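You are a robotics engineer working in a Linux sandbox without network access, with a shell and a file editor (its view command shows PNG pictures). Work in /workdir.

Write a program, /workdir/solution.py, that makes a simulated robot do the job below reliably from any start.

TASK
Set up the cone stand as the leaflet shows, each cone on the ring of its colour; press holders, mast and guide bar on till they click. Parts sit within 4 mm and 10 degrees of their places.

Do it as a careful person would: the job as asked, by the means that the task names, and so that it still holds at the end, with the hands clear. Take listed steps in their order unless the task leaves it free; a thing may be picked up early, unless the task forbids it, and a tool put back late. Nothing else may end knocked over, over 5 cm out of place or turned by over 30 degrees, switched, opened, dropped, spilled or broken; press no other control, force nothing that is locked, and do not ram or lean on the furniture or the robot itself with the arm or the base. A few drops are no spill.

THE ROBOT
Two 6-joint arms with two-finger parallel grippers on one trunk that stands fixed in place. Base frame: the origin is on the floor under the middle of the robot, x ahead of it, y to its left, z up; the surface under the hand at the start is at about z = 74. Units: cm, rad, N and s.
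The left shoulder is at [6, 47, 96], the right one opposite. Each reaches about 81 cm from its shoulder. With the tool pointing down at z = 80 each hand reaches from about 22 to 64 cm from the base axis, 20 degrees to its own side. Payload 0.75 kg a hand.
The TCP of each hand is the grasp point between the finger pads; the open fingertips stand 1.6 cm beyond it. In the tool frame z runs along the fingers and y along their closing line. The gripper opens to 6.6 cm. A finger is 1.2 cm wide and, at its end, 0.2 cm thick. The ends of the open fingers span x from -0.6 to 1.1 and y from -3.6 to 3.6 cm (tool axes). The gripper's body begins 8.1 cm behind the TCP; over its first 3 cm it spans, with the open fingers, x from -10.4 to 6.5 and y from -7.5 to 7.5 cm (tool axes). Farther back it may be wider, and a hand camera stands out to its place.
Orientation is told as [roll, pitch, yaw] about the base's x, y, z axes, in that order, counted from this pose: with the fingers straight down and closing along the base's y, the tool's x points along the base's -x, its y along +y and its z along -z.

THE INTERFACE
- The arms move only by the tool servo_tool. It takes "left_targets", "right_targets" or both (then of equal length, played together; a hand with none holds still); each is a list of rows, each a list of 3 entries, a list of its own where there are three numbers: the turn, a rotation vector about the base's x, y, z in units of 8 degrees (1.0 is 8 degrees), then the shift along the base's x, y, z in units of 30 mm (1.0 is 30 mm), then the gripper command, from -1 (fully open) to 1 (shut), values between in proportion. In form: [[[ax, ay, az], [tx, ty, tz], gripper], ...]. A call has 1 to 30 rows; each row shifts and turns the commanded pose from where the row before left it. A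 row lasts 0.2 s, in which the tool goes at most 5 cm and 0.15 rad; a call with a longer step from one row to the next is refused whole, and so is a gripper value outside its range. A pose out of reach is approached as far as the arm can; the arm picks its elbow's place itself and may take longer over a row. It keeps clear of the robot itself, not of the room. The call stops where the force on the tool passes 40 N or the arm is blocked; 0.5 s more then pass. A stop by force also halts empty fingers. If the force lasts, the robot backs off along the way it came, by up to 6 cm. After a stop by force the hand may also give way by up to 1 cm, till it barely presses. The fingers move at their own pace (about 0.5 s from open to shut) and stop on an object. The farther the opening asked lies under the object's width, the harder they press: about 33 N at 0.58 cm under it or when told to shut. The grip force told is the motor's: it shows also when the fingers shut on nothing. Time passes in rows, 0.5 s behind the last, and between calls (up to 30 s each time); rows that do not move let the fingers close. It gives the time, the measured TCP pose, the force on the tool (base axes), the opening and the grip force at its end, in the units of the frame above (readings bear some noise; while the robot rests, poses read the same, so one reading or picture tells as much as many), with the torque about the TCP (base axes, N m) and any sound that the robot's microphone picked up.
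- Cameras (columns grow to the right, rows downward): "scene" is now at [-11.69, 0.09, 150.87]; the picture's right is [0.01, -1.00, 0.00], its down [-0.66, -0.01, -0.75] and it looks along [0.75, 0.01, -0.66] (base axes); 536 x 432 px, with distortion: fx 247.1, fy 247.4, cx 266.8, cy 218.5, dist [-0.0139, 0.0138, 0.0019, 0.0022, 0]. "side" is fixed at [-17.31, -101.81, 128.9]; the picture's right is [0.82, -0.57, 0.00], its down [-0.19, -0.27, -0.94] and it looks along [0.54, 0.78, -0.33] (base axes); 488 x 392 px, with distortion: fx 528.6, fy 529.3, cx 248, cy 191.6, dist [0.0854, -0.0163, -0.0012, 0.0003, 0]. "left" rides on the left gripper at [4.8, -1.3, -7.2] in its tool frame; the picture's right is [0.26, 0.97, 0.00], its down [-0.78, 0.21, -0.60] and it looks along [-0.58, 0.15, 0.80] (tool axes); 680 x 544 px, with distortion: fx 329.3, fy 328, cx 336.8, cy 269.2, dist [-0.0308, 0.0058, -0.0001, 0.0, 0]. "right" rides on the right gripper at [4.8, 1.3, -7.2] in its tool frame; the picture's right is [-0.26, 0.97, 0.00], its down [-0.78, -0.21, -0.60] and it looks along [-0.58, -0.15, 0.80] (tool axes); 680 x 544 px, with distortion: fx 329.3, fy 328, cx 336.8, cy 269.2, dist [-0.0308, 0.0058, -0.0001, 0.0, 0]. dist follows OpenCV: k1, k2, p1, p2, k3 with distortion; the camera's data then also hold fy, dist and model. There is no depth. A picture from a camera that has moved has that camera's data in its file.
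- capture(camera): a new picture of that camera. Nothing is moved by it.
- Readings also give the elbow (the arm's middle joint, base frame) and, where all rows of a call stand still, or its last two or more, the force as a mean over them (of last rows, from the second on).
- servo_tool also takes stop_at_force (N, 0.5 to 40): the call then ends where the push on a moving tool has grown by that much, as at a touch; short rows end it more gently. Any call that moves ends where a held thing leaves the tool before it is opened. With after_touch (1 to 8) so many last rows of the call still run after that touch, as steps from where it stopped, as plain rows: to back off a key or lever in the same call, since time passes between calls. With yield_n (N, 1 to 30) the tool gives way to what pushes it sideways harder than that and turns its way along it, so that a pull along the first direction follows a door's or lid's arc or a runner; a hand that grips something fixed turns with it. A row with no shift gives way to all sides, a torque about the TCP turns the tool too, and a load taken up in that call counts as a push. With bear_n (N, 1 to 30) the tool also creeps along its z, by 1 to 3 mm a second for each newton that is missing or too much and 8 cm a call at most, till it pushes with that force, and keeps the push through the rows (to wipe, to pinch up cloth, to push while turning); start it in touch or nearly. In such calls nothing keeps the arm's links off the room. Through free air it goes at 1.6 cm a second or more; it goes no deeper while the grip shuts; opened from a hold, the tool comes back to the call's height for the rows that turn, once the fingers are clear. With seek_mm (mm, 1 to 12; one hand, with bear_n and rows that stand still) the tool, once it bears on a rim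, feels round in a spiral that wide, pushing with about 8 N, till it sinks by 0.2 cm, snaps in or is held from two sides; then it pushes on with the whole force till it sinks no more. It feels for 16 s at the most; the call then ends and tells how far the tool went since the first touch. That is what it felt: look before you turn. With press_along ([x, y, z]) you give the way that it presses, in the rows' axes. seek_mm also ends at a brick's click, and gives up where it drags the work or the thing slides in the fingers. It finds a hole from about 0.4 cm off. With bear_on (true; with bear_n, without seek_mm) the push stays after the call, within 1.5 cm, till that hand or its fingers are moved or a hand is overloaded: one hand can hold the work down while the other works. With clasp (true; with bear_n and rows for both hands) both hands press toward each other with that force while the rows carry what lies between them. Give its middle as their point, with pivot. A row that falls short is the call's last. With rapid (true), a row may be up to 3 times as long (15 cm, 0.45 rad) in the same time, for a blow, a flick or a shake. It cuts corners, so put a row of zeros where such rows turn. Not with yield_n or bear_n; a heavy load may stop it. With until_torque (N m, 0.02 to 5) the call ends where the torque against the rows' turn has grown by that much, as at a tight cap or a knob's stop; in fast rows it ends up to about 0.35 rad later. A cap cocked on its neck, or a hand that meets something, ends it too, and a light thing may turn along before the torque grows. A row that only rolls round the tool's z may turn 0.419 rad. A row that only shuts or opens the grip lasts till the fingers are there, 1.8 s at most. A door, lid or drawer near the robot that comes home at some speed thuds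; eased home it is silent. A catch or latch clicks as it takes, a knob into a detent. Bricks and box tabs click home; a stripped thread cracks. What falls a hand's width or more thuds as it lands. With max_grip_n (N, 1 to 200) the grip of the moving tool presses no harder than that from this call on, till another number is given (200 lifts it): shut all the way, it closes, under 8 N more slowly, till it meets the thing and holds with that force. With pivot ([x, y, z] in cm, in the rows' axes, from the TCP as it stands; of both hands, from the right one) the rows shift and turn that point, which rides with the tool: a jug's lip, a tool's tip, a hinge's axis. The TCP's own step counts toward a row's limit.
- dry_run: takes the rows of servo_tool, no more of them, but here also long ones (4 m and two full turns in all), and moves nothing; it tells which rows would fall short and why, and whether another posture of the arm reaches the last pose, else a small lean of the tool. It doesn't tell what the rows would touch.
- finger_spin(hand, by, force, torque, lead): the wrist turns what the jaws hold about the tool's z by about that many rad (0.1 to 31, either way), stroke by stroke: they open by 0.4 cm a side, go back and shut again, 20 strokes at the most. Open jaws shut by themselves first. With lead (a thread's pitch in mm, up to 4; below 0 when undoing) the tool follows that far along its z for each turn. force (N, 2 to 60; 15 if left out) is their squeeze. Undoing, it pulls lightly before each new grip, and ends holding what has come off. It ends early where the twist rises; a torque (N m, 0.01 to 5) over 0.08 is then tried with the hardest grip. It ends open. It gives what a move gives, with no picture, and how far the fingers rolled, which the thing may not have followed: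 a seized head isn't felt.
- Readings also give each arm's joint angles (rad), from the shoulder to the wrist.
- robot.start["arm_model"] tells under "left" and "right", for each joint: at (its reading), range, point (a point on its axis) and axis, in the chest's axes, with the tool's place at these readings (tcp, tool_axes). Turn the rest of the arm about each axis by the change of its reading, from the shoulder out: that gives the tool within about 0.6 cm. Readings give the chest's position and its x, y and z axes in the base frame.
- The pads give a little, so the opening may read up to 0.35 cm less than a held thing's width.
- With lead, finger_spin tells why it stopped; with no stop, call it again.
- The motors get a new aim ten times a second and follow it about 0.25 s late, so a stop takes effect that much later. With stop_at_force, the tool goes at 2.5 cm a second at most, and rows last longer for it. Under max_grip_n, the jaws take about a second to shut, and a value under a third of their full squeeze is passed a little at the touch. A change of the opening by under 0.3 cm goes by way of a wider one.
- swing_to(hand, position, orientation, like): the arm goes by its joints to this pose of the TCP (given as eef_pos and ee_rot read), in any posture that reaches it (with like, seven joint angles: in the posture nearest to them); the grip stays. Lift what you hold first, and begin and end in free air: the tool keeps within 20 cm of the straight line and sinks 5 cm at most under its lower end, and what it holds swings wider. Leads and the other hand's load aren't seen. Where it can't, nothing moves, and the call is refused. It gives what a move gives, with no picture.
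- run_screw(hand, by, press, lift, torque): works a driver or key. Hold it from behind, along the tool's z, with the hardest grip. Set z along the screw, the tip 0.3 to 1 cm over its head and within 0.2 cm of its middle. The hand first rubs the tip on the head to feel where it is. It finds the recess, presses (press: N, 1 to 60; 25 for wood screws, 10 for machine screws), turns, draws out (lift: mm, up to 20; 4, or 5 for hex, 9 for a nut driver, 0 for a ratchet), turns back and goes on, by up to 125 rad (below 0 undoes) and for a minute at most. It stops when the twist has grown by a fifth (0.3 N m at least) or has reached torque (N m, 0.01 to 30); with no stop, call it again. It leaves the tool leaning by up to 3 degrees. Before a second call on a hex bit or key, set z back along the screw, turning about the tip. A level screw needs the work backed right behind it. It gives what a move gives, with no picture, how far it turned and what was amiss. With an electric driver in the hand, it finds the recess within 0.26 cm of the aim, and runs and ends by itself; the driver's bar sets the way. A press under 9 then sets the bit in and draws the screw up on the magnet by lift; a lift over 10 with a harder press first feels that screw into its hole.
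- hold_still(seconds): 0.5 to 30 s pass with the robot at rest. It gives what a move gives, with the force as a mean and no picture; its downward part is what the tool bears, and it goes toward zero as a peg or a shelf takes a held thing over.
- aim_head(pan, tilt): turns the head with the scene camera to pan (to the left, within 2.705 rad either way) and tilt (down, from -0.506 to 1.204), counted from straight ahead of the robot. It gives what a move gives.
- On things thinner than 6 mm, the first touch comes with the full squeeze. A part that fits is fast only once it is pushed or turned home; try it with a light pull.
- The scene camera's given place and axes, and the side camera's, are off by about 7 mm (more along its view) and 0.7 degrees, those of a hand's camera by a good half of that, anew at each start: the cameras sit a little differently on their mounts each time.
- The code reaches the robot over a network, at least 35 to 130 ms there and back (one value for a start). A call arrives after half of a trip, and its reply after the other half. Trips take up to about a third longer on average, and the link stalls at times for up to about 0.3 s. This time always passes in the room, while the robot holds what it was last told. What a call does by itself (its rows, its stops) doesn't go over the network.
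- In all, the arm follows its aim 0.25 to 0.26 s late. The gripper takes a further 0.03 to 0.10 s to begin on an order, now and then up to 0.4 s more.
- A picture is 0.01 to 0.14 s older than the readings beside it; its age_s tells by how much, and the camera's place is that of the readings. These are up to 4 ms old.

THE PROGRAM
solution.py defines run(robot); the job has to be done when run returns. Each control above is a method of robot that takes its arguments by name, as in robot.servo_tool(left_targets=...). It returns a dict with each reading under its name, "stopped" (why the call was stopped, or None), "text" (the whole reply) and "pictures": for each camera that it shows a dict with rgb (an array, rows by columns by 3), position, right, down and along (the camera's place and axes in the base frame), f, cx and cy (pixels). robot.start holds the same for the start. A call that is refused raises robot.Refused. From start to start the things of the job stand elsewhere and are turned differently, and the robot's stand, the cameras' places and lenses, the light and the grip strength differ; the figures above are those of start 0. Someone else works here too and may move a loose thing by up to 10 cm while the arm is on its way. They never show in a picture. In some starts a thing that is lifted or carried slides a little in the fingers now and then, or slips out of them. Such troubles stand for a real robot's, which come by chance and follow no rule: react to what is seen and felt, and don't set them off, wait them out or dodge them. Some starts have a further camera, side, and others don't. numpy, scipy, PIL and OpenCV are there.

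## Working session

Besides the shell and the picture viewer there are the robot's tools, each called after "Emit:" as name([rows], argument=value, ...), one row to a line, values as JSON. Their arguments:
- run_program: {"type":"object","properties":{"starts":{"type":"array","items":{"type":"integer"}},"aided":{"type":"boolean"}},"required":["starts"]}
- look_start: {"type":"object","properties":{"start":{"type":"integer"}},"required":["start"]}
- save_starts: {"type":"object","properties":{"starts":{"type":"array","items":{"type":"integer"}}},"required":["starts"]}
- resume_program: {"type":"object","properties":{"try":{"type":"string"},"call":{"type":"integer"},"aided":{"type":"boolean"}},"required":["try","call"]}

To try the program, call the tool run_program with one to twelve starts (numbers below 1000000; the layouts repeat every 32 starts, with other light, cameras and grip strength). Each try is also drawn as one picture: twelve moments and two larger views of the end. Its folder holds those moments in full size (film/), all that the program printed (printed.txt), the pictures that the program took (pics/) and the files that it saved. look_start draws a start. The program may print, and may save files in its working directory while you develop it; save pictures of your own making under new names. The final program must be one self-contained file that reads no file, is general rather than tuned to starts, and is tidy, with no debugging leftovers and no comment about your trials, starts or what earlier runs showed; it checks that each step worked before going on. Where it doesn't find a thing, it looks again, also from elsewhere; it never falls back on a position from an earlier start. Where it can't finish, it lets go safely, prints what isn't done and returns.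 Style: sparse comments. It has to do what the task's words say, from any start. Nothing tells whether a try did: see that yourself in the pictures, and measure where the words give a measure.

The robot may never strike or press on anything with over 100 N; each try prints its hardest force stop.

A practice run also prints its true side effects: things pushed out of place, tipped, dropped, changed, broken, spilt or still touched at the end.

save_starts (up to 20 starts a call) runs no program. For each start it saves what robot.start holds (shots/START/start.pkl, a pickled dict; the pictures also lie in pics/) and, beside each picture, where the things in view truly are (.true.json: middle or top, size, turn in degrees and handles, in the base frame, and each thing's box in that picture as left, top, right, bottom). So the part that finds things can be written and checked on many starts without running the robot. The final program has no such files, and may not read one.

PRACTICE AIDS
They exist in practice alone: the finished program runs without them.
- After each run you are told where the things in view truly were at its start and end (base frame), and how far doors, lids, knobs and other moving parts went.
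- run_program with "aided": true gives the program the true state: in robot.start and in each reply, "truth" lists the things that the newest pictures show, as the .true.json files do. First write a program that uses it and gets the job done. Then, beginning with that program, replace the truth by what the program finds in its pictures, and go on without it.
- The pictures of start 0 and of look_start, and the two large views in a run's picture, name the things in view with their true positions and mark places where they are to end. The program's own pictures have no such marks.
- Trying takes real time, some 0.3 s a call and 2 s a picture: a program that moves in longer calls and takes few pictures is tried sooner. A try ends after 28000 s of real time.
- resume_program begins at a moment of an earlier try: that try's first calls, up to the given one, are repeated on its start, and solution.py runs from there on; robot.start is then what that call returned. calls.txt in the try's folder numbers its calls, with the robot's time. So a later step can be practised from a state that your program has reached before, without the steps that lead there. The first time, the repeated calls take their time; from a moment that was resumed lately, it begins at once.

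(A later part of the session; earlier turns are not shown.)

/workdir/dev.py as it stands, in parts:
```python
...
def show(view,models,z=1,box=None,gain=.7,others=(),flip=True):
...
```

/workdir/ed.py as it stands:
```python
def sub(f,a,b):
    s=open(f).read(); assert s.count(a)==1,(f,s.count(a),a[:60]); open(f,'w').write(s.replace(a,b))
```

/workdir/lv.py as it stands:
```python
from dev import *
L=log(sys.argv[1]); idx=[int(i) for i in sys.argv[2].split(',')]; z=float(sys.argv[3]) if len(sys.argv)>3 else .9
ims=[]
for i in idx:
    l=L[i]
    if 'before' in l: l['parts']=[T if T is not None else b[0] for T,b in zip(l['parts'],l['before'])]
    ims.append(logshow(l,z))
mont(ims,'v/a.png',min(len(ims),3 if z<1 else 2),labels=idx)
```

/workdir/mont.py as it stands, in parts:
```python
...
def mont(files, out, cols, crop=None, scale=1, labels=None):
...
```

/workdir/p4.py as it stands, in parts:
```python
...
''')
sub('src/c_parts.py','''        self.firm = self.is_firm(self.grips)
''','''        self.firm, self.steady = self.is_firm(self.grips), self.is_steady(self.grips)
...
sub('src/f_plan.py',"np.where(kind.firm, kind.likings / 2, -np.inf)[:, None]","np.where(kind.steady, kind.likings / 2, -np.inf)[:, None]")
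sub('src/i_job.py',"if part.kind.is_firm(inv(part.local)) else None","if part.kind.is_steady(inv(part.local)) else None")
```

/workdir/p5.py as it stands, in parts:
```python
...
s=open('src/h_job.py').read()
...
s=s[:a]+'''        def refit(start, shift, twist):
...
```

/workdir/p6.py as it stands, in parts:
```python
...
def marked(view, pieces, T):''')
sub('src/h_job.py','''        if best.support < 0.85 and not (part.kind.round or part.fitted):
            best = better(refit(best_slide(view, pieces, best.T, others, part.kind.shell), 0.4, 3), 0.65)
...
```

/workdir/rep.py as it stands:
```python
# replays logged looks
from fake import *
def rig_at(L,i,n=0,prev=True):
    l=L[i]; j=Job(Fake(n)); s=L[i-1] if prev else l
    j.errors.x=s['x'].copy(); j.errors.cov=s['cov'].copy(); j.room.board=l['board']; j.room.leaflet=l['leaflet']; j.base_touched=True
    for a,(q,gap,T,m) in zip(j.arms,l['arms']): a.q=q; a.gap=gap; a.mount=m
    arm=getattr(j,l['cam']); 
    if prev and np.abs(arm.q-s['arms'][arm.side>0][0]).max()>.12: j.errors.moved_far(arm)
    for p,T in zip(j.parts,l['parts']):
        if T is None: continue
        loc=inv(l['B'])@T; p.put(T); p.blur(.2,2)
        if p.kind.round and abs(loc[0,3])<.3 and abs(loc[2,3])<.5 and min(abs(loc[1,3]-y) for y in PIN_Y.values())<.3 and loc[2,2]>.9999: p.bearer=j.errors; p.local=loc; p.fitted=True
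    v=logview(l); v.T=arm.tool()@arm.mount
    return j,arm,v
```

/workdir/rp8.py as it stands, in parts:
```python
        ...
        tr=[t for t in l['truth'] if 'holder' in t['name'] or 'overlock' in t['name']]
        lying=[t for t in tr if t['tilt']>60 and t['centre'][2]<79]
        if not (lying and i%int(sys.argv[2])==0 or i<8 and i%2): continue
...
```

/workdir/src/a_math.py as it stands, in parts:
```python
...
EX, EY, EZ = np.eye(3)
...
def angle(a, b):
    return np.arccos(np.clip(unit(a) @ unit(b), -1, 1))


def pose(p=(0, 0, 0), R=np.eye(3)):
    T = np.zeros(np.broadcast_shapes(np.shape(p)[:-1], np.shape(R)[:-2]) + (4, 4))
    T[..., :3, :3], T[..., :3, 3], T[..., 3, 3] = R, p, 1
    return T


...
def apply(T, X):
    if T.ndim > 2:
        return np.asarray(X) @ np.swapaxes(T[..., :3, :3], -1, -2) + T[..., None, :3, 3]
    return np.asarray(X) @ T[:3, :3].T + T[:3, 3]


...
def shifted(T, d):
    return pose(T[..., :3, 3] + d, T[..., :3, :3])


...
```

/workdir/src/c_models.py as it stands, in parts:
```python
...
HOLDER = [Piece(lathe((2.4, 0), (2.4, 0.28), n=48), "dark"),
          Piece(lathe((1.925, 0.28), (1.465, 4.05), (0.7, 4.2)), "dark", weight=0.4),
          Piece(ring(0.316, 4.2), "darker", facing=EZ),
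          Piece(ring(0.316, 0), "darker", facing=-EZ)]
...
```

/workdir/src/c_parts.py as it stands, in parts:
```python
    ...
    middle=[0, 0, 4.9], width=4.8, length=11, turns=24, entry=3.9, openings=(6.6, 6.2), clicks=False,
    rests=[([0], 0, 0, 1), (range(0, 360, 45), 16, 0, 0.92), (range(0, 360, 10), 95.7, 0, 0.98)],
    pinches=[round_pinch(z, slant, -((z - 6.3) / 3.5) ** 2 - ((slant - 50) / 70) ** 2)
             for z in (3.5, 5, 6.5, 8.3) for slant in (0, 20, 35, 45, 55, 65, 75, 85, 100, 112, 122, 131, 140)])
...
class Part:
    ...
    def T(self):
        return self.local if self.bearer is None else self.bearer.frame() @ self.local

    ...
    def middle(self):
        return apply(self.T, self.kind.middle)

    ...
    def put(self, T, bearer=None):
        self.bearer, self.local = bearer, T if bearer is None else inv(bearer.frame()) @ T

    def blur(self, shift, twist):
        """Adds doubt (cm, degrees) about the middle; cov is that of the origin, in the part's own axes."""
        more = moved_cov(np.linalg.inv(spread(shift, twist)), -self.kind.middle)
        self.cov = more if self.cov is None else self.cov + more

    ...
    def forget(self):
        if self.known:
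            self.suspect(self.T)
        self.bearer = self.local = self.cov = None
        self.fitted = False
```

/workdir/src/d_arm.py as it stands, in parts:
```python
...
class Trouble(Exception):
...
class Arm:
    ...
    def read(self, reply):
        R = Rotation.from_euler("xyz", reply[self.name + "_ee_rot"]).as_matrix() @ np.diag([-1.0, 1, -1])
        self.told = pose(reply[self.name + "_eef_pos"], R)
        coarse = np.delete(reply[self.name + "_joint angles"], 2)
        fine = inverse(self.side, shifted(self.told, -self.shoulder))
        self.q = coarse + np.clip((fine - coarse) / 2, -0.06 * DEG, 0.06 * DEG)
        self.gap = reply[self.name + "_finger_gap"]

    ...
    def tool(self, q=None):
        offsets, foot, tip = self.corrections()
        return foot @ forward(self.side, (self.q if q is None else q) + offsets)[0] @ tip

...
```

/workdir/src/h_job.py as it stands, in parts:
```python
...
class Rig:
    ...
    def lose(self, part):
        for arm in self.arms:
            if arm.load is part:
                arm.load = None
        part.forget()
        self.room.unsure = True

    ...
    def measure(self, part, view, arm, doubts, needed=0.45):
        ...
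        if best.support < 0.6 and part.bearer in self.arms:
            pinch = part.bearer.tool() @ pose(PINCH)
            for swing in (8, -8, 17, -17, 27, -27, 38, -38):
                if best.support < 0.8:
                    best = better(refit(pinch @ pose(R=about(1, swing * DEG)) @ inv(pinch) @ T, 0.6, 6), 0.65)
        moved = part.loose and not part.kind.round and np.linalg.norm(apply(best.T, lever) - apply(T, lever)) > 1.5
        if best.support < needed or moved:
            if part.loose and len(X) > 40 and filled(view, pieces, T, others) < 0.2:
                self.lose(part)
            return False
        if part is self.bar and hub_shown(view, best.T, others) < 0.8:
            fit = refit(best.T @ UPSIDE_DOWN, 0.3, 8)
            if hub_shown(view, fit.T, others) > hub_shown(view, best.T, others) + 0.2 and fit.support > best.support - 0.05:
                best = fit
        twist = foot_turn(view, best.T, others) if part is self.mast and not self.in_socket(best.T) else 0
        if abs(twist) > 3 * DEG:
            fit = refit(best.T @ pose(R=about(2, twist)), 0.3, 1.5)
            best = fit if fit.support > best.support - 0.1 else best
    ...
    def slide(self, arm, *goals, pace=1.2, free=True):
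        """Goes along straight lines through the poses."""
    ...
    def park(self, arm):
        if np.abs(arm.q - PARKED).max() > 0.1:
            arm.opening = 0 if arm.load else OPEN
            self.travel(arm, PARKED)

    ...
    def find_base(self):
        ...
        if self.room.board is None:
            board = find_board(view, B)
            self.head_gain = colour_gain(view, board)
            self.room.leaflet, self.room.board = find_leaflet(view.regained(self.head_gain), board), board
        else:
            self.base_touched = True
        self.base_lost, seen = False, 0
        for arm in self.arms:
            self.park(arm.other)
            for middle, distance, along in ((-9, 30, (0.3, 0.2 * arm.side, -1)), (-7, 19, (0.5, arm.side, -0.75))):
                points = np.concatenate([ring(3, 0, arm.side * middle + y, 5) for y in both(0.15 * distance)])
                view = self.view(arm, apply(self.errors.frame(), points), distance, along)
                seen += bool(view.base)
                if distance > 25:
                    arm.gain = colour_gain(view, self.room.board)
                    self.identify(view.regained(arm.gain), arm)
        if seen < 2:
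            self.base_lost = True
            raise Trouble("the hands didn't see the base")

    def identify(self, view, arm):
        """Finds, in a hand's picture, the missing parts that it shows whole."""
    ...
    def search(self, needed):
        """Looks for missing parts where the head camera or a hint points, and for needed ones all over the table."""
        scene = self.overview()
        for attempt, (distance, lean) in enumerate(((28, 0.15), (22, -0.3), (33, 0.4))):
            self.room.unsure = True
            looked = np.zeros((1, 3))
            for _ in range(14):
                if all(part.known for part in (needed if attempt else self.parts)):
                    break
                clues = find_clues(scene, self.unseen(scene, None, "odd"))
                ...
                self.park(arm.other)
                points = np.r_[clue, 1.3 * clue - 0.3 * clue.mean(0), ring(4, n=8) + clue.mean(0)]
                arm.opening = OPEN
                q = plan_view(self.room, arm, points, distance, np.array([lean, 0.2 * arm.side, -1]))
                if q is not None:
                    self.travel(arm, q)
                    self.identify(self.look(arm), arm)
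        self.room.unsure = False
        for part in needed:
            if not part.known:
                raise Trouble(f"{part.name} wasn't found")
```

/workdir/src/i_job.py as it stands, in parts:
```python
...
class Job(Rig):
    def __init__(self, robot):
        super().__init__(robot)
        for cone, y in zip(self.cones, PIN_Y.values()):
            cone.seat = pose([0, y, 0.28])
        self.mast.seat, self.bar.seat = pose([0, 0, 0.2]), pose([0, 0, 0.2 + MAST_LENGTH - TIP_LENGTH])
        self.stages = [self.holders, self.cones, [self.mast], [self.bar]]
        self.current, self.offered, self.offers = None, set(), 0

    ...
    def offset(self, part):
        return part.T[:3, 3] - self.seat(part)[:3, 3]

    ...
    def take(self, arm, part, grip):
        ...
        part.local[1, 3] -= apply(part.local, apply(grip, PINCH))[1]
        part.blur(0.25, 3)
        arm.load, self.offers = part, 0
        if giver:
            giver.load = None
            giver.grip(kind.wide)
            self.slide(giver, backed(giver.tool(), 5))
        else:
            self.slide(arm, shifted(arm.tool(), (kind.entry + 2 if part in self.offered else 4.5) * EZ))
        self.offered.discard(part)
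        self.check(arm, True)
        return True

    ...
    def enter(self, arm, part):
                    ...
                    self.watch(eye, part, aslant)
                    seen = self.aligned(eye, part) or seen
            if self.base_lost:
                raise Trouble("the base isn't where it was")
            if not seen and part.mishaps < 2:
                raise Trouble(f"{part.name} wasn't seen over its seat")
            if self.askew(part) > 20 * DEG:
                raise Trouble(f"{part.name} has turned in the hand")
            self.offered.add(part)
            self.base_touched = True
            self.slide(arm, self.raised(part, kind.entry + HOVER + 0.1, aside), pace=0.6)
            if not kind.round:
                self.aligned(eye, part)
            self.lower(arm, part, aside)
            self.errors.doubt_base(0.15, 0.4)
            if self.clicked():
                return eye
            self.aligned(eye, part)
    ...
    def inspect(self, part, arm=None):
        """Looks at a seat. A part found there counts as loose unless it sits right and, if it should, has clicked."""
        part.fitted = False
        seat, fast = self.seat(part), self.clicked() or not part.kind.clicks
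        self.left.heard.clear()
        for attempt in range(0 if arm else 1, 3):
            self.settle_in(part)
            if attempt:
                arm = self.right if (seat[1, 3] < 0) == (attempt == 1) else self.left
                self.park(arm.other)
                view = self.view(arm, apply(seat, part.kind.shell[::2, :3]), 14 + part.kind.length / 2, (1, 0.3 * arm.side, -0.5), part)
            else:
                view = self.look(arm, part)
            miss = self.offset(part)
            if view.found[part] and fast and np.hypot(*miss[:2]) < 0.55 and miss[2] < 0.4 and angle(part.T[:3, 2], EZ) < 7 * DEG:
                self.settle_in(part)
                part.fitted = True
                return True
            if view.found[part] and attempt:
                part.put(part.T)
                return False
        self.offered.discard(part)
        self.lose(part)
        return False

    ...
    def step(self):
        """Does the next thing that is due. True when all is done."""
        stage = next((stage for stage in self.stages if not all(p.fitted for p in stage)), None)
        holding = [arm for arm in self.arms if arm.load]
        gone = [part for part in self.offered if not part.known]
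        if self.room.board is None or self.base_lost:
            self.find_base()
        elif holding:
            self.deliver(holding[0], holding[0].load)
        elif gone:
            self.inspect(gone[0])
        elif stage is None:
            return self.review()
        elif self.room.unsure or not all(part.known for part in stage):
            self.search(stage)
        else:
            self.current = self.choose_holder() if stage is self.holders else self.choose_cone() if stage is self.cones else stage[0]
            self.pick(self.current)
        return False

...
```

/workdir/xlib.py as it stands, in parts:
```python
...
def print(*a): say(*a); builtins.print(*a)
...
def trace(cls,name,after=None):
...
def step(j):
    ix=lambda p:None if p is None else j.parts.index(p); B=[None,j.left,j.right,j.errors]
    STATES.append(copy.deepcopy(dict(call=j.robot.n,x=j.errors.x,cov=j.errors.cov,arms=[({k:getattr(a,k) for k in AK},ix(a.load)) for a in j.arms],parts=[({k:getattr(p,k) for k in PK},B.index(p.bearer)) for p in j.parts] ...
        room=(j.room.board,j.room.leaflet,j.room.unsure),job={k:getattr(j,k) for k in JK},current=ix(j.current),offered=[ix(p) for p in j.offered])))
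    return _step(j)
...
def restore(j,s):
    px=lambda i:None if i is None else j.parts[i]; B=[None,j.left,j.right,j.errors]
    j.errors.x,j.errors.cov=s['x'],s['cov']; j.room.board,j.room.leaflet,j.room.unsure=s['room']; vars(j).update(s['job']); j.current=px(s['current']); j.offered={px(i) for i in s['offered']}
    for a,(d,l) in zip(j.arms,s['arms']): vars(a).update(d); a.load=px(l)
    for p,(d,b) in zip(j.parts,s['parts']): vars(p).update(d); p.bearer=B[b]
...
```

```bash
cd /workdir && cat > q3.py <<'EOF'
from rep import *
ims=[]
for a in sys.argv[1].split(','):
    run,i=a.split(':'); L=log(run); i=int(i); l=L[i]
    j,arm,v=rig_at(L,i,0,False)
    old=[p for p in j.holders+j.cones if p.loose and p.middle[2]<82 or not p.known]
    for p in old: p.forget()
    for p in (j.mast,j.bar):
        if not p.known: p.put(pose([0,200,0])); p.blur(1,1)
    j.identify(v,arm)
    for p in j.holders:
        if p in old and p.known:
            c=apply(p.T,[0,0,2.1]); t=min([t for t in l['truth'] if 'holder' in t['name']],key=lambda t:np.linalg.norm(c-t['centre'])); tilt=np.degrees(angle(p.T[:3,2],EZ))
            if np.linalg.norm(c-t['centre'])>2.5 or abs(tilt-t['tilt'])>14:
                print(a,c,tilt,t['centre'],t['tilt']); ims+=[show(v,[],3,(c,130,110)),show(v,[(HOLDER,p.T)],3,(c,130,110))]
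mont(ims,'v/a.png',4)
EOF
python3 q3.py 022_start14:1,025_start11:8,025_start24:3,027_start44:1,028_start64:6,029_start1:88 2>&1 | tail
```

```text
022_start14:1 [ 47.67 -26.09  77.82] 31.314403362798643 [47.3, -28.0, 76.1] 0
025_start11:8 [58.12 31.77 76.71] 14.474594023985565 [47.2, 24.4, 77.4] 0
025_start24:3 [ 64.24 -24.8   77.28] 96.50435570584106 [64.0, -24.6, 76.9] 26
027_start44:1 [60.8  27.68 77.65] 15.60971440158064 [60.5, 27.7, 77.0] 31
028_start64:6 [63.11 31.72 77.62] 12.432132545345157 [64.0, 32.7, 77.0] 31
029_start1:88 [ 46.43 -40.97  77.31] 2.3525656532796764 [46.7, -43.5, 76.1] 0
```

View /workdir/v/a.png

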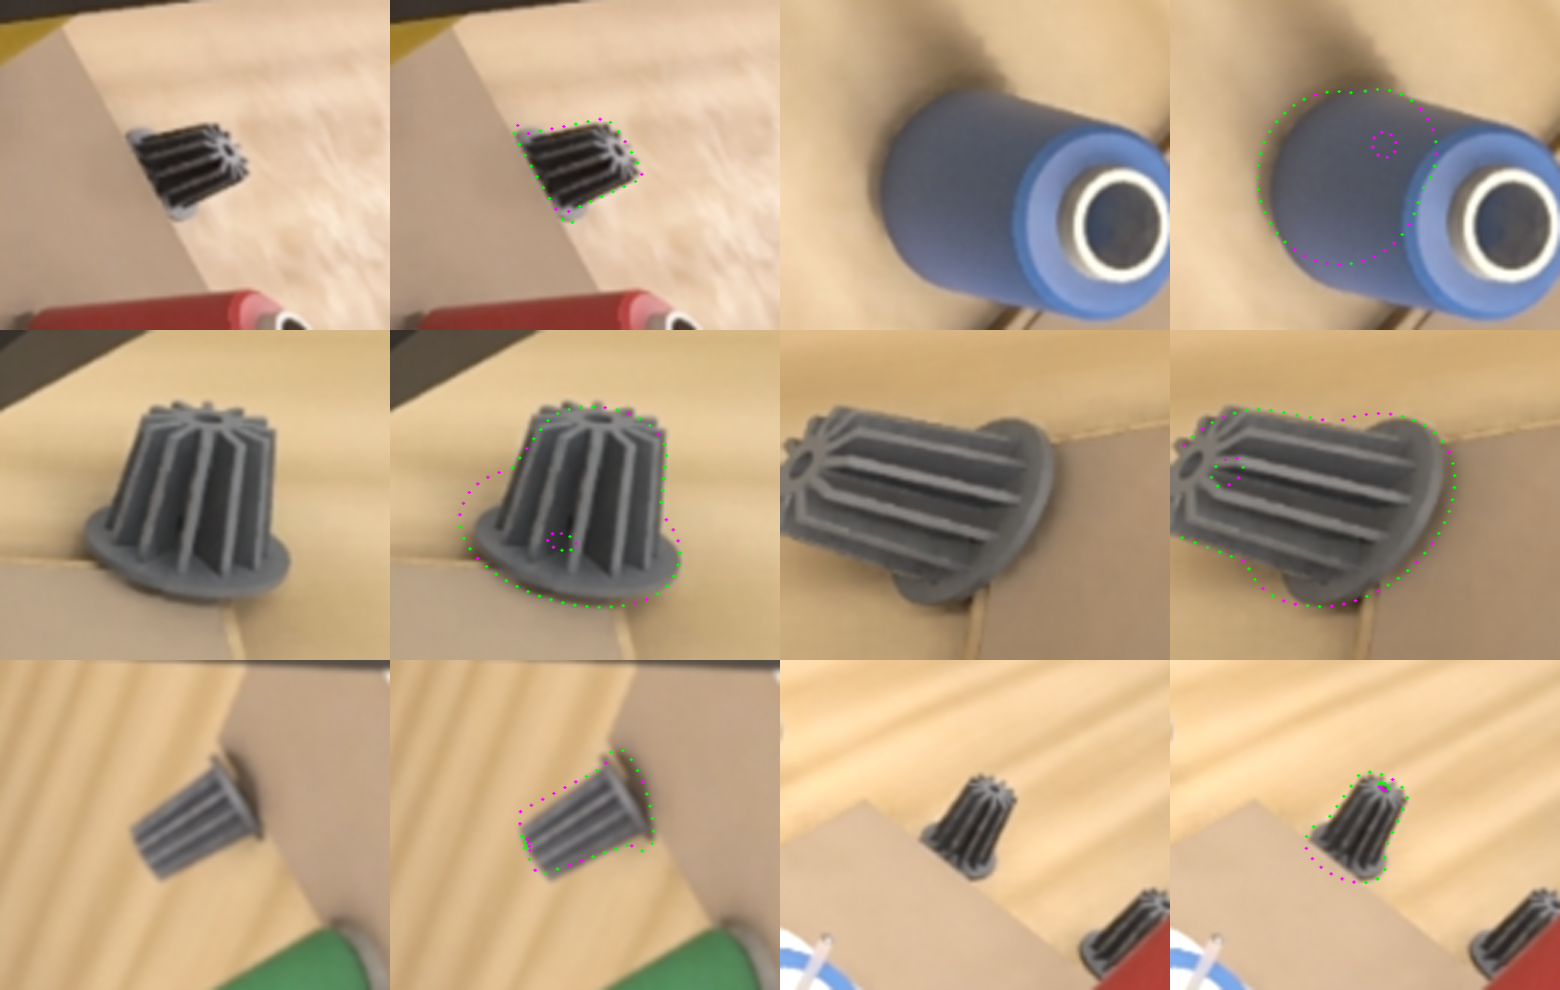

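```bash
cd /workdir && cat > q4.py <<'EOF'
import glob,re,numpy as np
n=0
for f in sorted(glob.glob('runs/02[2-9]*/trace.txt')+glob.glob('runs/03*/trace.txt')):
    L=open(f).read().split('\n')
    for i,l in enumerate(L):
        if re.search(r'\] take (left|right) (a holder|the \w+ cone)',l) and L[i+1].startswith('  look'):
            m=re.search(r'tilt (\d+)/(\d+) err \[(.*?)\]',L[i+2]); n+=1
            if m:
                e=np.linalg.norm(np.array(m[3].split(),float)); d=abs(int(m[1])-int(m[2]))
                if d>9 or e>0.9: print(f.split('/')[1],L[i+1][:70],m[0],'|',re.sub(r'\s+',' ',L[i+3])[:40])
print(n)
EOF
python3 q4.py | cut -c1-200 | tail -30
```

```text
025_start11   look 58 right base True 0.03 0.1 blu+0.90 mas+0.90 gui+0.96 1.0s tilt 51/52 err [-0.39  0.9  -0.03] |  slide right: F [-1.8, -1.9, -1.5] gap 6
025_start24   look 40 right base None 0.0 0.0 red+0.97 0.1s tilt 96/95 err [ 0.88 -0.26 -0.07] |  slide right: F [-1.0, 0.9, -0.4] gap 6.
025_start31   look 16 left base None 0.0 0.0 hol+0.86 hol+0.65 gre+0.76 0.6s tilt 19/19 err [ 1.05 -0.37 -0.05] |  slide left: F [-3.0, 0.6, 0.2] gap 5.81
025_start31   look 20 left base False 0.0 0.0 hol+0.81 gui+0.79 1.3s tilt 0/0 err [ 0.92 -0.32 -0.03] |  slide left: F [-0.3, 0.0, -0.8] gap 5.7
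025_start31   look 40 left base True 0.09 0.1 gre+0.62 0.5s tilt 0/0 err [ 1.02 -0.23  0.  ] |  slide left: F [-1.0, 0.1, -0.4] gap 6.5
025_start31   look 45 left base None 0.0 0.0 blu+0.83 0.2s tilt 96/96 err [ 0.92 -0.58 -0.11] |  slide left: F [1.6, -0.4, -0.3] gap 6.5
027_start44   look 11 right base None 0.0 0.0 hol+0.83 hol+0.69 red+0.70 0.5s tilt 0/0 err [0.86 0.29 0.03] |  slide right: F [0.4, 0.4, 0.0] gap 5.81
027_start44   look 15 right base None 0.0 0.0 hol+0.81 gui+0.96 0.4s tilt 21/22 err [0.95 0.34 0.  ] |  slide right: F [-0.2, 0.6, -1.5] gap 5.
027_start44   look 23 left base None 0.0 0.0 hol-0.37 0.5s tilt 30/98 err [0.47 0.07 0.18] |  new hol true [60.5, 27.7, 77.0] tilt 30
027_start44   look 28 right base None 0.0 0.0 yel+0.92 0.2s tilt 96/97 err [1.23 0.4  0.11] |  slide right: F [-3.9, 0.9, 0.4] gap 6.5
027_start44   look 34 right base True 0.04 0.2 red+0.87 0.4s tilt 0/0 err [0.98 0.38 0.01] |  slide right: F [-2.4, 0.0, 0.0] gap 6.5
027_start47   look 25 right base True 0.11 0.3 hol+0.91 red+0.88 0.4s tilt 0/0 err [0.89 0.14 0.04] |  slide right: F [-1.0, 0.5, 0.1] gap 5.8
027_start50   look 15 right base None 0.0 0.0 hol+0.84 yel+0.69 0.3s tilt 0/1 err [-0.02  1.    0.01] |  slide right: F [-2.0, -3.0, 0.3] gap 5.
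027_start50   look 19 left base True 0.06 0.1 hol+0.51 gre+0.68 0.8s tilt 0/0 err [-0.63  1.23 -0.08] |  slide left: F [2.2, 0.0, -0.9] gap 5.85
027_start50   look 23 right base None 0.0 0.0 hol+0.75 0.3s tilt 17/15 err [-0.21  1.1   0.01] |  slide right: F [-3.7, -1.9, 1.4] gap 5.
027_start50   look 27 left base None 0.0 0.0 gre+0.94 blu+0.92 0.3s tilt 0/0 err [-0.65  0.85 -0.05] |  slide left: F [1.1, -1.6, -1.0] gap 6.6
027_start50   look 33 left base None 0.0 0.0 gre+0.96 0.2s tilt 0/1 err [-0.7   1.03 -0.13] |  slide left: F [-2.0, 1.2, -0.4] gap 6.5
027_start50   look 44 right base True 0.12 0.2 yel+0.88 0.2s tilt 0/0 err [0.05 1.05 0.01] |  slide right: F [-1.8, -0.3, -0.2] gap 6
027_start54   look 22 left base None 0.0 0.0 hol-0.38 blu+0.73 0.7s tilt 20/4 err [ 1.41 -0.07  0.48] |  new hol true [30.4, 24.4, 76.8] tilt 20
027_start62   look 29 left base None 0.0 0.0 blu-0.05 0.4s tilt 0/1 err [ 5.83  3.11 -0.09] | [123 t306 r389] search 
028_start72   look 12 right base True 0.11 0.2 hol+0.87 yel+0.67 red+0.77 0.5s tilt 0/0 err [0.71 0.57 0.04] |  slide right: F [-2.0, -2.1, -0.2] gap 5
028_start72   look 44 right base None 0.0 0.0 yel+0.84 0.1s tilt 96/96 err [0.7  0.61 0.02] |  slide right: F [-0.7, -1.7, -1.0] gap 6
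028_start82   look 24 right base None 0.0 0.0 hol+0.73 0.2s tilt 17/15 err [ 0.65  0.66 -0.03] |  slide right: F [3.1, 1.9, -0.2] gap 5.8
030_start10   look 82 right base None 0.0 0.0 hol-0.45 yel+0.62 red+0.85 1.0s tilt 103/26 err [-0.14 -0.41  0.68] | [220 t614 r808] search 
030_start17   look 55 left base True 0.04 0.1 hol-0.33 mas+0.84 1.8s tilt 180/109 err [-0.5  -0.08 -0.18] | [193 t519 r711] search 
030_start17   look 91 left base True 0.04 0.0 hol-0.34 mas+0.90 gui+0.87 1.8s tilt 180/108 err [-0.81 -0.72  0.26] |  slide left: F [-1.6, 3.5, 1.1] gap 5.8
030_start17   look 105 right base True 0.1 0.1 yel+0.85 red+0.85 0.4s tilt 0/1 err [-0.83 -0.49  0.06] |  slide right: F [-0.8, 0.1, -0.5] gap 6.
030_start3   look 20 left base True 0.05 0.4 hol-0.28 gre+0.94 mas+0.85 gui+0.69  tilt 104/29 err [-1.08 -1.07  1.11] |  new hol true [39.4, 26.3, 77.2] tilt 10
030_start6   look 34 left base None 0.0 0.0 hol+0.77 gre+0.88 mas+0.86 1.2s tilt 104/109 err [ 0.88 -0.08 -0.24] |  slide left: F [0.8, -1.1, -0.5] gap 5.8
519
```

```bash
cd /workdir && python3 - <<'EOF'
from ed import sub
f='src/i_job.py'
sub(f,"self.current, self.offered, self.offers = None, set(), 0","self.current, self.offered, self.offers = None, None, 0")
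sub(f,'''            self.slide(arm, shifted(arm.tool(), (kind.entry + 2 if part in self.offered else 4.5) * EZ))
        self.offered.discard(part)
''','''            on_seat = part.seat is not None and np.linalg.norm(self.offset(part)) < kind.entry + 1
            self.slide(arm, shifted(arm.tool(), (kind.entry + 2 if on_seat else 4.5) * EZ))
''')
sub(f,'''            self.offered.add(part)
''','')
sub(f,'''        self.park(arm.other)
        arm.heard.clear()
        try:''','''        self.park(arm.other)
        self.offered = part
        arm.heard.clear()
        try:''')
sub(f,'''        part.fitted = False
        seat, fast =''','''        part.fitted, self.offered = False, None
        seat, fast =''')
sub(f,'''        self.offered.discard(part)
        self.lose(part)
        return False''','''        self.lose(part)
        return False''')
sub(f,'''        gone = [part for part in self.offered if not part.known]
''','')
sub(f,'''        elif gone:
            self.inspect(gone[0])''','''        elif self.offered and not self.offered.known:
            self.inspect(self.offered)''')
sub(f,'''            self.search(stage)
        else:''','''            for part in self.search(stage):
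                self.offered = self.current
                raise Trouble(f"{part.name} wasn't found")
        else:''')
sub('src/h_job.py','''        for part in needed:
            if not part.known:
                raise Trouble(f"{part.name} wasn't found")''','''        return [part for part in needed if not part.known]''')
sub('src/h_job.py','''"""Looks for missing parts where the head camera or a hint points, and for needed ones all over the table."""''',
'''"""Looks for missing parts where the head camera or a hint points, then all over. Gives the needed ones not found."""''')
sub('xlib.py',"offered=[ix(p) for p in j.offered]","offered=ix(j.offered)")
sub('xlib.py',"j.offered={px(i) for i in s['offered']}","j.offered=px(s['offered'])")
EOF
grep -n "offered" *.py src/*.py | grep -v "^solution" | cut -c1-150; grep -n "DROP\|Trouble\|^\[" runs/030_start14/trace.txt | grep -n -B6 -A8 "wasn't found" | cut -c1-140 | head -40
```

```text
p1.py:129:            self.offered.add(part)
p3.py:89:sub(J,'''        self.current, self.offered = None, set()
p3.py:90:''','''        self.current, self.offered, self.offers = None, set(), 0
xlib.py:93:        room=(j.room.board,j.room.leaflet,j.room.unsure),job={k:getattr(j,k) for k in JK},current=ix(j.current),offered=ix(j.offered))))
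xlib.py:98:    j.errors.x,j.errors.cov=s['x'],s['cov']; j.room.board,j.room.leaflet,j.room.unsure=s['room']; vars(j).update(s['job']); j.current=px(s[
src/i_job.py:16:        self.current, self.offered, self.offers = None, None, 0
src/i_job.py:32:        """Whether the part last offered has snapped home and not popped off again."""
src/i_job.py:326:        self.offered = part
src/i_job.py:353:        part.fitted, self.offered = False, None
src/i_job.py:421:        elif self.offered and not self.offered.known:
src/i_job.py:422:            self.inspect(self.offered)
src/i_job.py:427:                self.offered = self.current
16-119:[113 t290 r421] insert right a holder
17-137:[131 t338 r505] take left the blue cone
18-145:[139 t355 r527] insert left the blue cone
19-146:    DROP the blue cone [51.67  9.3  87.33]
20-147:Trouble: the blue cone slipped out of the hand
21-148:[143 t368 r541] search 
22:164:Trouble: the blue cone wasn't found
23-165:[175 t460 r668] search 
24:181:Trouble: the blue cone wasn't found
25-182:[207 t550 r785] search 
26-192:[222 t591 r839] take right the red cone
27-200:[229 t608 r857] insert right the red cone
28-210:[239 t635 r889] inspect the red cone right
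29-214:[241 t643 r898] take left the green cone
30-222:[248 t658 r913] insert left the green cone
31-233:[260 t684 r952] inspect the green cone left
32-237:[262 t691 r958] take right the blue cone
```

```bash
cd /workdir && python3 - <<'EOF'
from ed import sub
f='src/i_job.py'
sub(f,'''            for part in self.search(stage):
                self.offered = self.current
                raise Trouble(f"{part.name} wasn't found")
''','''            missing = self.search(stage)
            if missing:
                self.offered = self.current
                raise Trouble(f"{missing[0].name} wasn't found")
''')
EOF
sed -n '148,164p;182,191p' runs/030_start14/trace.txt | cut -c1-150
```

```text
[143 t368 r541] search 
  look 33 scene
  look 34 right base True 0.09 0.1 yel+0.81 mas+0.96 gui+0.71 2.0s
  look 35 right base True 0.2 0.2 yel+0.88 red+0.92 mas+0.85 gui+0.94 1.8s
  look 36 right base True 0.02 0.0 yel+0.87 red+0.91 mas+0.88 gui+0.96 1.8s
  look 37 right base True 0.07 0.1 yel+0.89 red+0.93 mas+0.89 1.1s
  look 38 right base True 0.06 0.1 yel+0.83 mas+0.83 gui+0.98 0.5s
  look 39 right base True 0.11 0.1 yel+0.93 red+0.98 mas+0.99 gui+0.70 2.0s
  look 40 right base True 0.03 0.0 yel+0.88 red-0.68 mas+0.85 gui+0.87 2.2s
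  look 41 right base None 0.0 0.0 red+0.94 gui+0.97 0.3s
  look 42 right base True 0.04 0.1 yel+0.86 red+0.95 0.3s
  look 43 left base None 0.0 0.0 gre+0.85 0.2s
  look 44 left base None 0.0 0.0 gre+0.79 0.2s
  look 45 left base True 0.07 0.1 gre+0.86 mas+0.90 gui+0.95 0.6s
  look 46 left base True 0.05 0.1 gre+0.94 mas+0.94 0.3s
  look 47 left base True 0.1 0.2 gre+0.95 mas+0.86 gui+0.78 0.6s
Trouble: the blue cone wasn't found
[207 t550 r785] search 
  look 63 scene
  look 64 right base True 0.03 0.1 yel+0.81 mas+0.94 gui+0.78 0.6s
  look 65 right base True 0.03 0.1 yel+0.81 mas+0.91 gui+0.94 0.8s
  look 66 right base True 0.04 0.0 yel+0.90 red+0.80 mas+0.95 gui+0.79 1.6s
  look 67 right base True 0.04 0.1 yel+0.97 red+0.75 mas+0.94 gui+0.95 1.9s
  look 68 right base True 0.07 0.1 yel+0.82 mas+0.80 gui+1.00 0.7s
  look 69 right base True 0.04 0.1 yel+0.82 mas+0.92 gui+0.87 1.5s
      new blu true [53.1, 9.5, 80.8] tilt 42/23 err [-1.68 -0.84  1.47]
    choose_grip the red cone: 5.27 right pinch [ 0.  -0.   8.3] z [ 0.5  -0.5  -0.71] toolz [ 0.5  -0.5  -0.71]
```

```bash
cd /workdir && python3 lv.py 030_start14 33,34,35,39,45,69 0.9; sed -n '237,250p' runs/030_start14/trace.txt | cut -c1-190
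```

```text
[262 t691 r958] take right the blue cone
  look 80 right base True 0.03 0.1 blu+0.94 0.5s
        blu true [52.8, 7.4, 79.8] tilt 63/63 err [-0.34 -0.44  0.05] base [58.0, 5.5] -90.0 err [-0.29 -0.46]
    choose_grip the yellow cone: 3.03 right pinch [0. 0. 5.] z [ 0.91  0.   -0.42] toolz [ 0.89 -0.08 -0.44]
[264 t696 r966] take right the yellow cone
  look 81 right base True 0.05 0.0 yel+0.76 0.3s
        yel true [55.9, -14.7, 80.6] tilt 0/0 err [-0.37 -0.46 -0.01] base [58.0, 5.5] -90.0 err [-0.3  -0.45]
    slide right: F [-0.5, -1.4, 0.1] gap 6.56
    slide right: F [-0.7, -1.8, -0.2] gap 6.56
    slide right: F [2.0, 2.2, -0.8] gap 4.84
  look 82 right base True 0.02 0.0 yel+0.69 0.9s
        yel true [55.9, -14.7, 84.8] tilt 0/0 err [-0.44 -0.48  0.09] base [58.0, 5.5] -90.0 err [-0.3  -0.45]
[272 t713 r982] hand_over right the yellow cone
  look 83 right base None 0.0 0.0 yel+0.80 gui+0.97 0.3s
```

View /workdir/v/a.png

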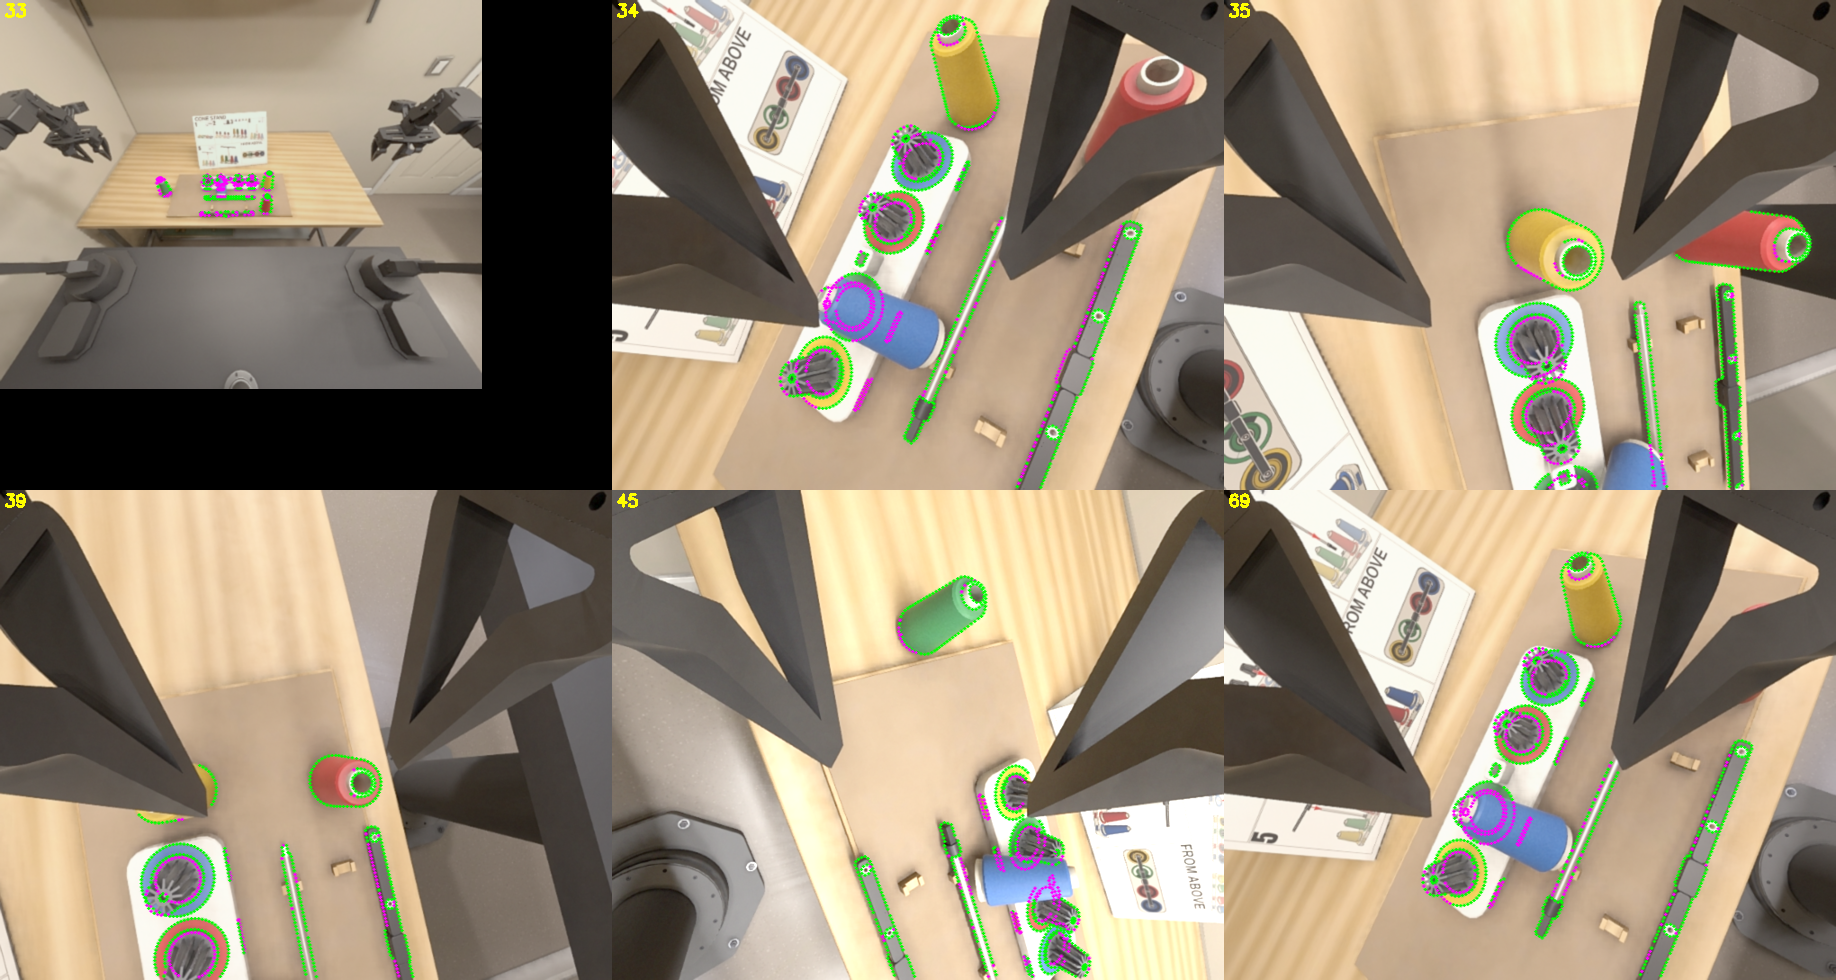

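```bash
cd /workdir && python3 - <<'EOF'
from ed import sub
sub('src/c_parts.py','''    rests=[([0], 0, 0, 1), (range(0, 360, 45), 16, 0, 0.92), (range(0, 360, 10), 95.7, 0, 0.98)],''',
'''    rests=[([0], 0, 0, 1), (range(0, 360, 45), 16, 0, 0.92), (range(0, 360, 10), 95.7, 0, 0.98)]
    + [(range(0, 360, 20), lean, 0, 0.86) for lean in (42, 68, 120)],''')
import re
s=open('rp8.py').read().replace("t['tilt']>60 and t['centre'][2]<79","t['tilt']>35 and t['centre'][2]<82").replace("p.middle[2]<82","p.middle[2]<83"); open('rp8.py','w').write(s)
EOF
(timeout 570 python3 rp8.py 030 2 2>&1 | grep -v "[0-9] $" | tail -20 | cut -c1-300) & (timeout 570 python3 rp8.py 025,027,028 2 2>&1 | grep -v "[0-9] $" | tail -20 | cut -c1-300) ; wait
```

```text
030_start10 34h(1.6,27/103) 46h(1.6,27/103) 76h(0.8,17/103)
178 looks 198s
('holder', 'lying', 'ok') 20
('holder', 'lying', 'wrong') 3
('holder', 'up', 'ok') 56
('overlock', 'lying', 'ok') 17
('overlock', 'up', 'ok') 108
025_start11 8h(13.2,14/0)
025_start24 3h(0.5,97/26)
027_start44 1h(0.7,16/31)
028_start64 6h(1.5,12/31)
314 looks 340s
('holder', 'up', 'ok') 148
('holder', 'up', 'wrong') 4
('overlock', 'lying', 'ok') 38
('overlock', 'up', 'ok') 140
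```

```bash
cd /workdir && for r in 17 6; do echo == $r; grep -n -B14 -A6 "didn't get to\|missed the guide\|no grip on" runs/030_start$r/trace.txt | cut -c1-170 | tail -44; done
```

```text
== 17
372-    slide left: F [-1.0, 2.8, -0.3] gap 3.61
373-    slide left: F [1.0, -0.4, 0.1] gap 3.61
374-    DROP the guide bar [30.78  4.22 78.43]
375-Trouble: the guide bar slipped out of the hand
376-[455 t1254 r1507] search 
377-  look 129 scene
378-  look 130 right base True 0.01 0.1  0.3s
379-      new gui true [30.1, 4.5, 74.8] tilt 90/85 err [-0.69 -0.05 -0.01]
380-    choose_grip the guide bar: -0.41 left pinch [0.   3.4  1.25] z [1. 0. 0.] toolz [-0.08 -0.   -1.  ]
381-[461 t1274 r1524] take left the guide bar
382-  look 131 left base None 0.0 0.0 gui+0.96 0.2s
383-        gui true [30.1, 4.5, 74.8] tilt 90/82 err [-0.67 -0.19 -0.86] base [52.9, 0.5] -90.0 err [-0.64 -0.15]
384-    slide left: F [0.1, 0.9, -0.8] gap 3.63
385-    slide left: F [-3.3, 6.9, 10.0] gap 3.52
386:Trouble: the hand didn't get to the guide bar
387-[468 t1290 r1536] shove the guide bar
388:Trouble: no grip on the guide bar
389-[468 t1290 r1538] search 
390-  look 132 scene
391-  look 133 right base True 0.02 0.1  0.2s
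392-      new gui true [30.1, 4.5, 74.8] tilt 90/86 err [-0.69 -0.06  0.01]
393-    choose_grip the guide bar: -0.05 left pinch [0.   2.6  1.25] z [1. 0. 0.] toolz [-0.08 -0.01 -1.  ]
394-[474 t1312 r1556] take left the guide bar
== 6
351-    slide right: F [1.1, 0.3, 0.7] gap 3.61
352-    slide right: F [-2.8, -2.5, -1.0] gap 3.61
353-    DROP the guide bar [ 46.68 -19.14  77.74]
354-Trouble: the guide bar slipped out of the hand
355-[363 t914 r1255] search 
356-  look 87 scene
357-  look 88 right base True 0.02 0.0  0.2s
358-      new gui true [46.3, -19.5, 76.1] tilt 0/1 err [0.49 0.06 0.07]
359-    choose_grip the guide bar: 1.16 right pinch [0.  0.  1.1] z [ 0.  0. -1.] toolz [ 0.    0.02 -1.  ]
360-[368 t926 r1267] take right the guide bar
361-  look 89 right base None 0.0 0.0 gui+1.00 0.2s
362-        gui true [46.3, -19.5, 76.1] tilt 0/1 err [0.47 0.1  0.09] base [58.1, 0.6] -90.0 err [0.62 0.06]
363-    slide right: F [1.4, 1.1, -0.6] gap 3.6
364-    slide right: F [0.3, -0.6, 0.0] gap 3.6
365:Trouble: the hand missed the guide bar
366-[375 t943 r1280] search 
367-  look 90 scene
368-  look 91 right base True 0.02 0.1  0.3s
369-      new gui true [50.9, -26.7, 76.1] tilt 0/1 err [0.44 0.01 0.02]
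370-    choose_grip the guide bar: 1.51 right pinch [-0.   -2.6   1.25] z [-0.   -0.17 -0.98] toolz [ 0.17  0.02 -0.98]
371-[380 t956 r1295] take right the guide bar
```

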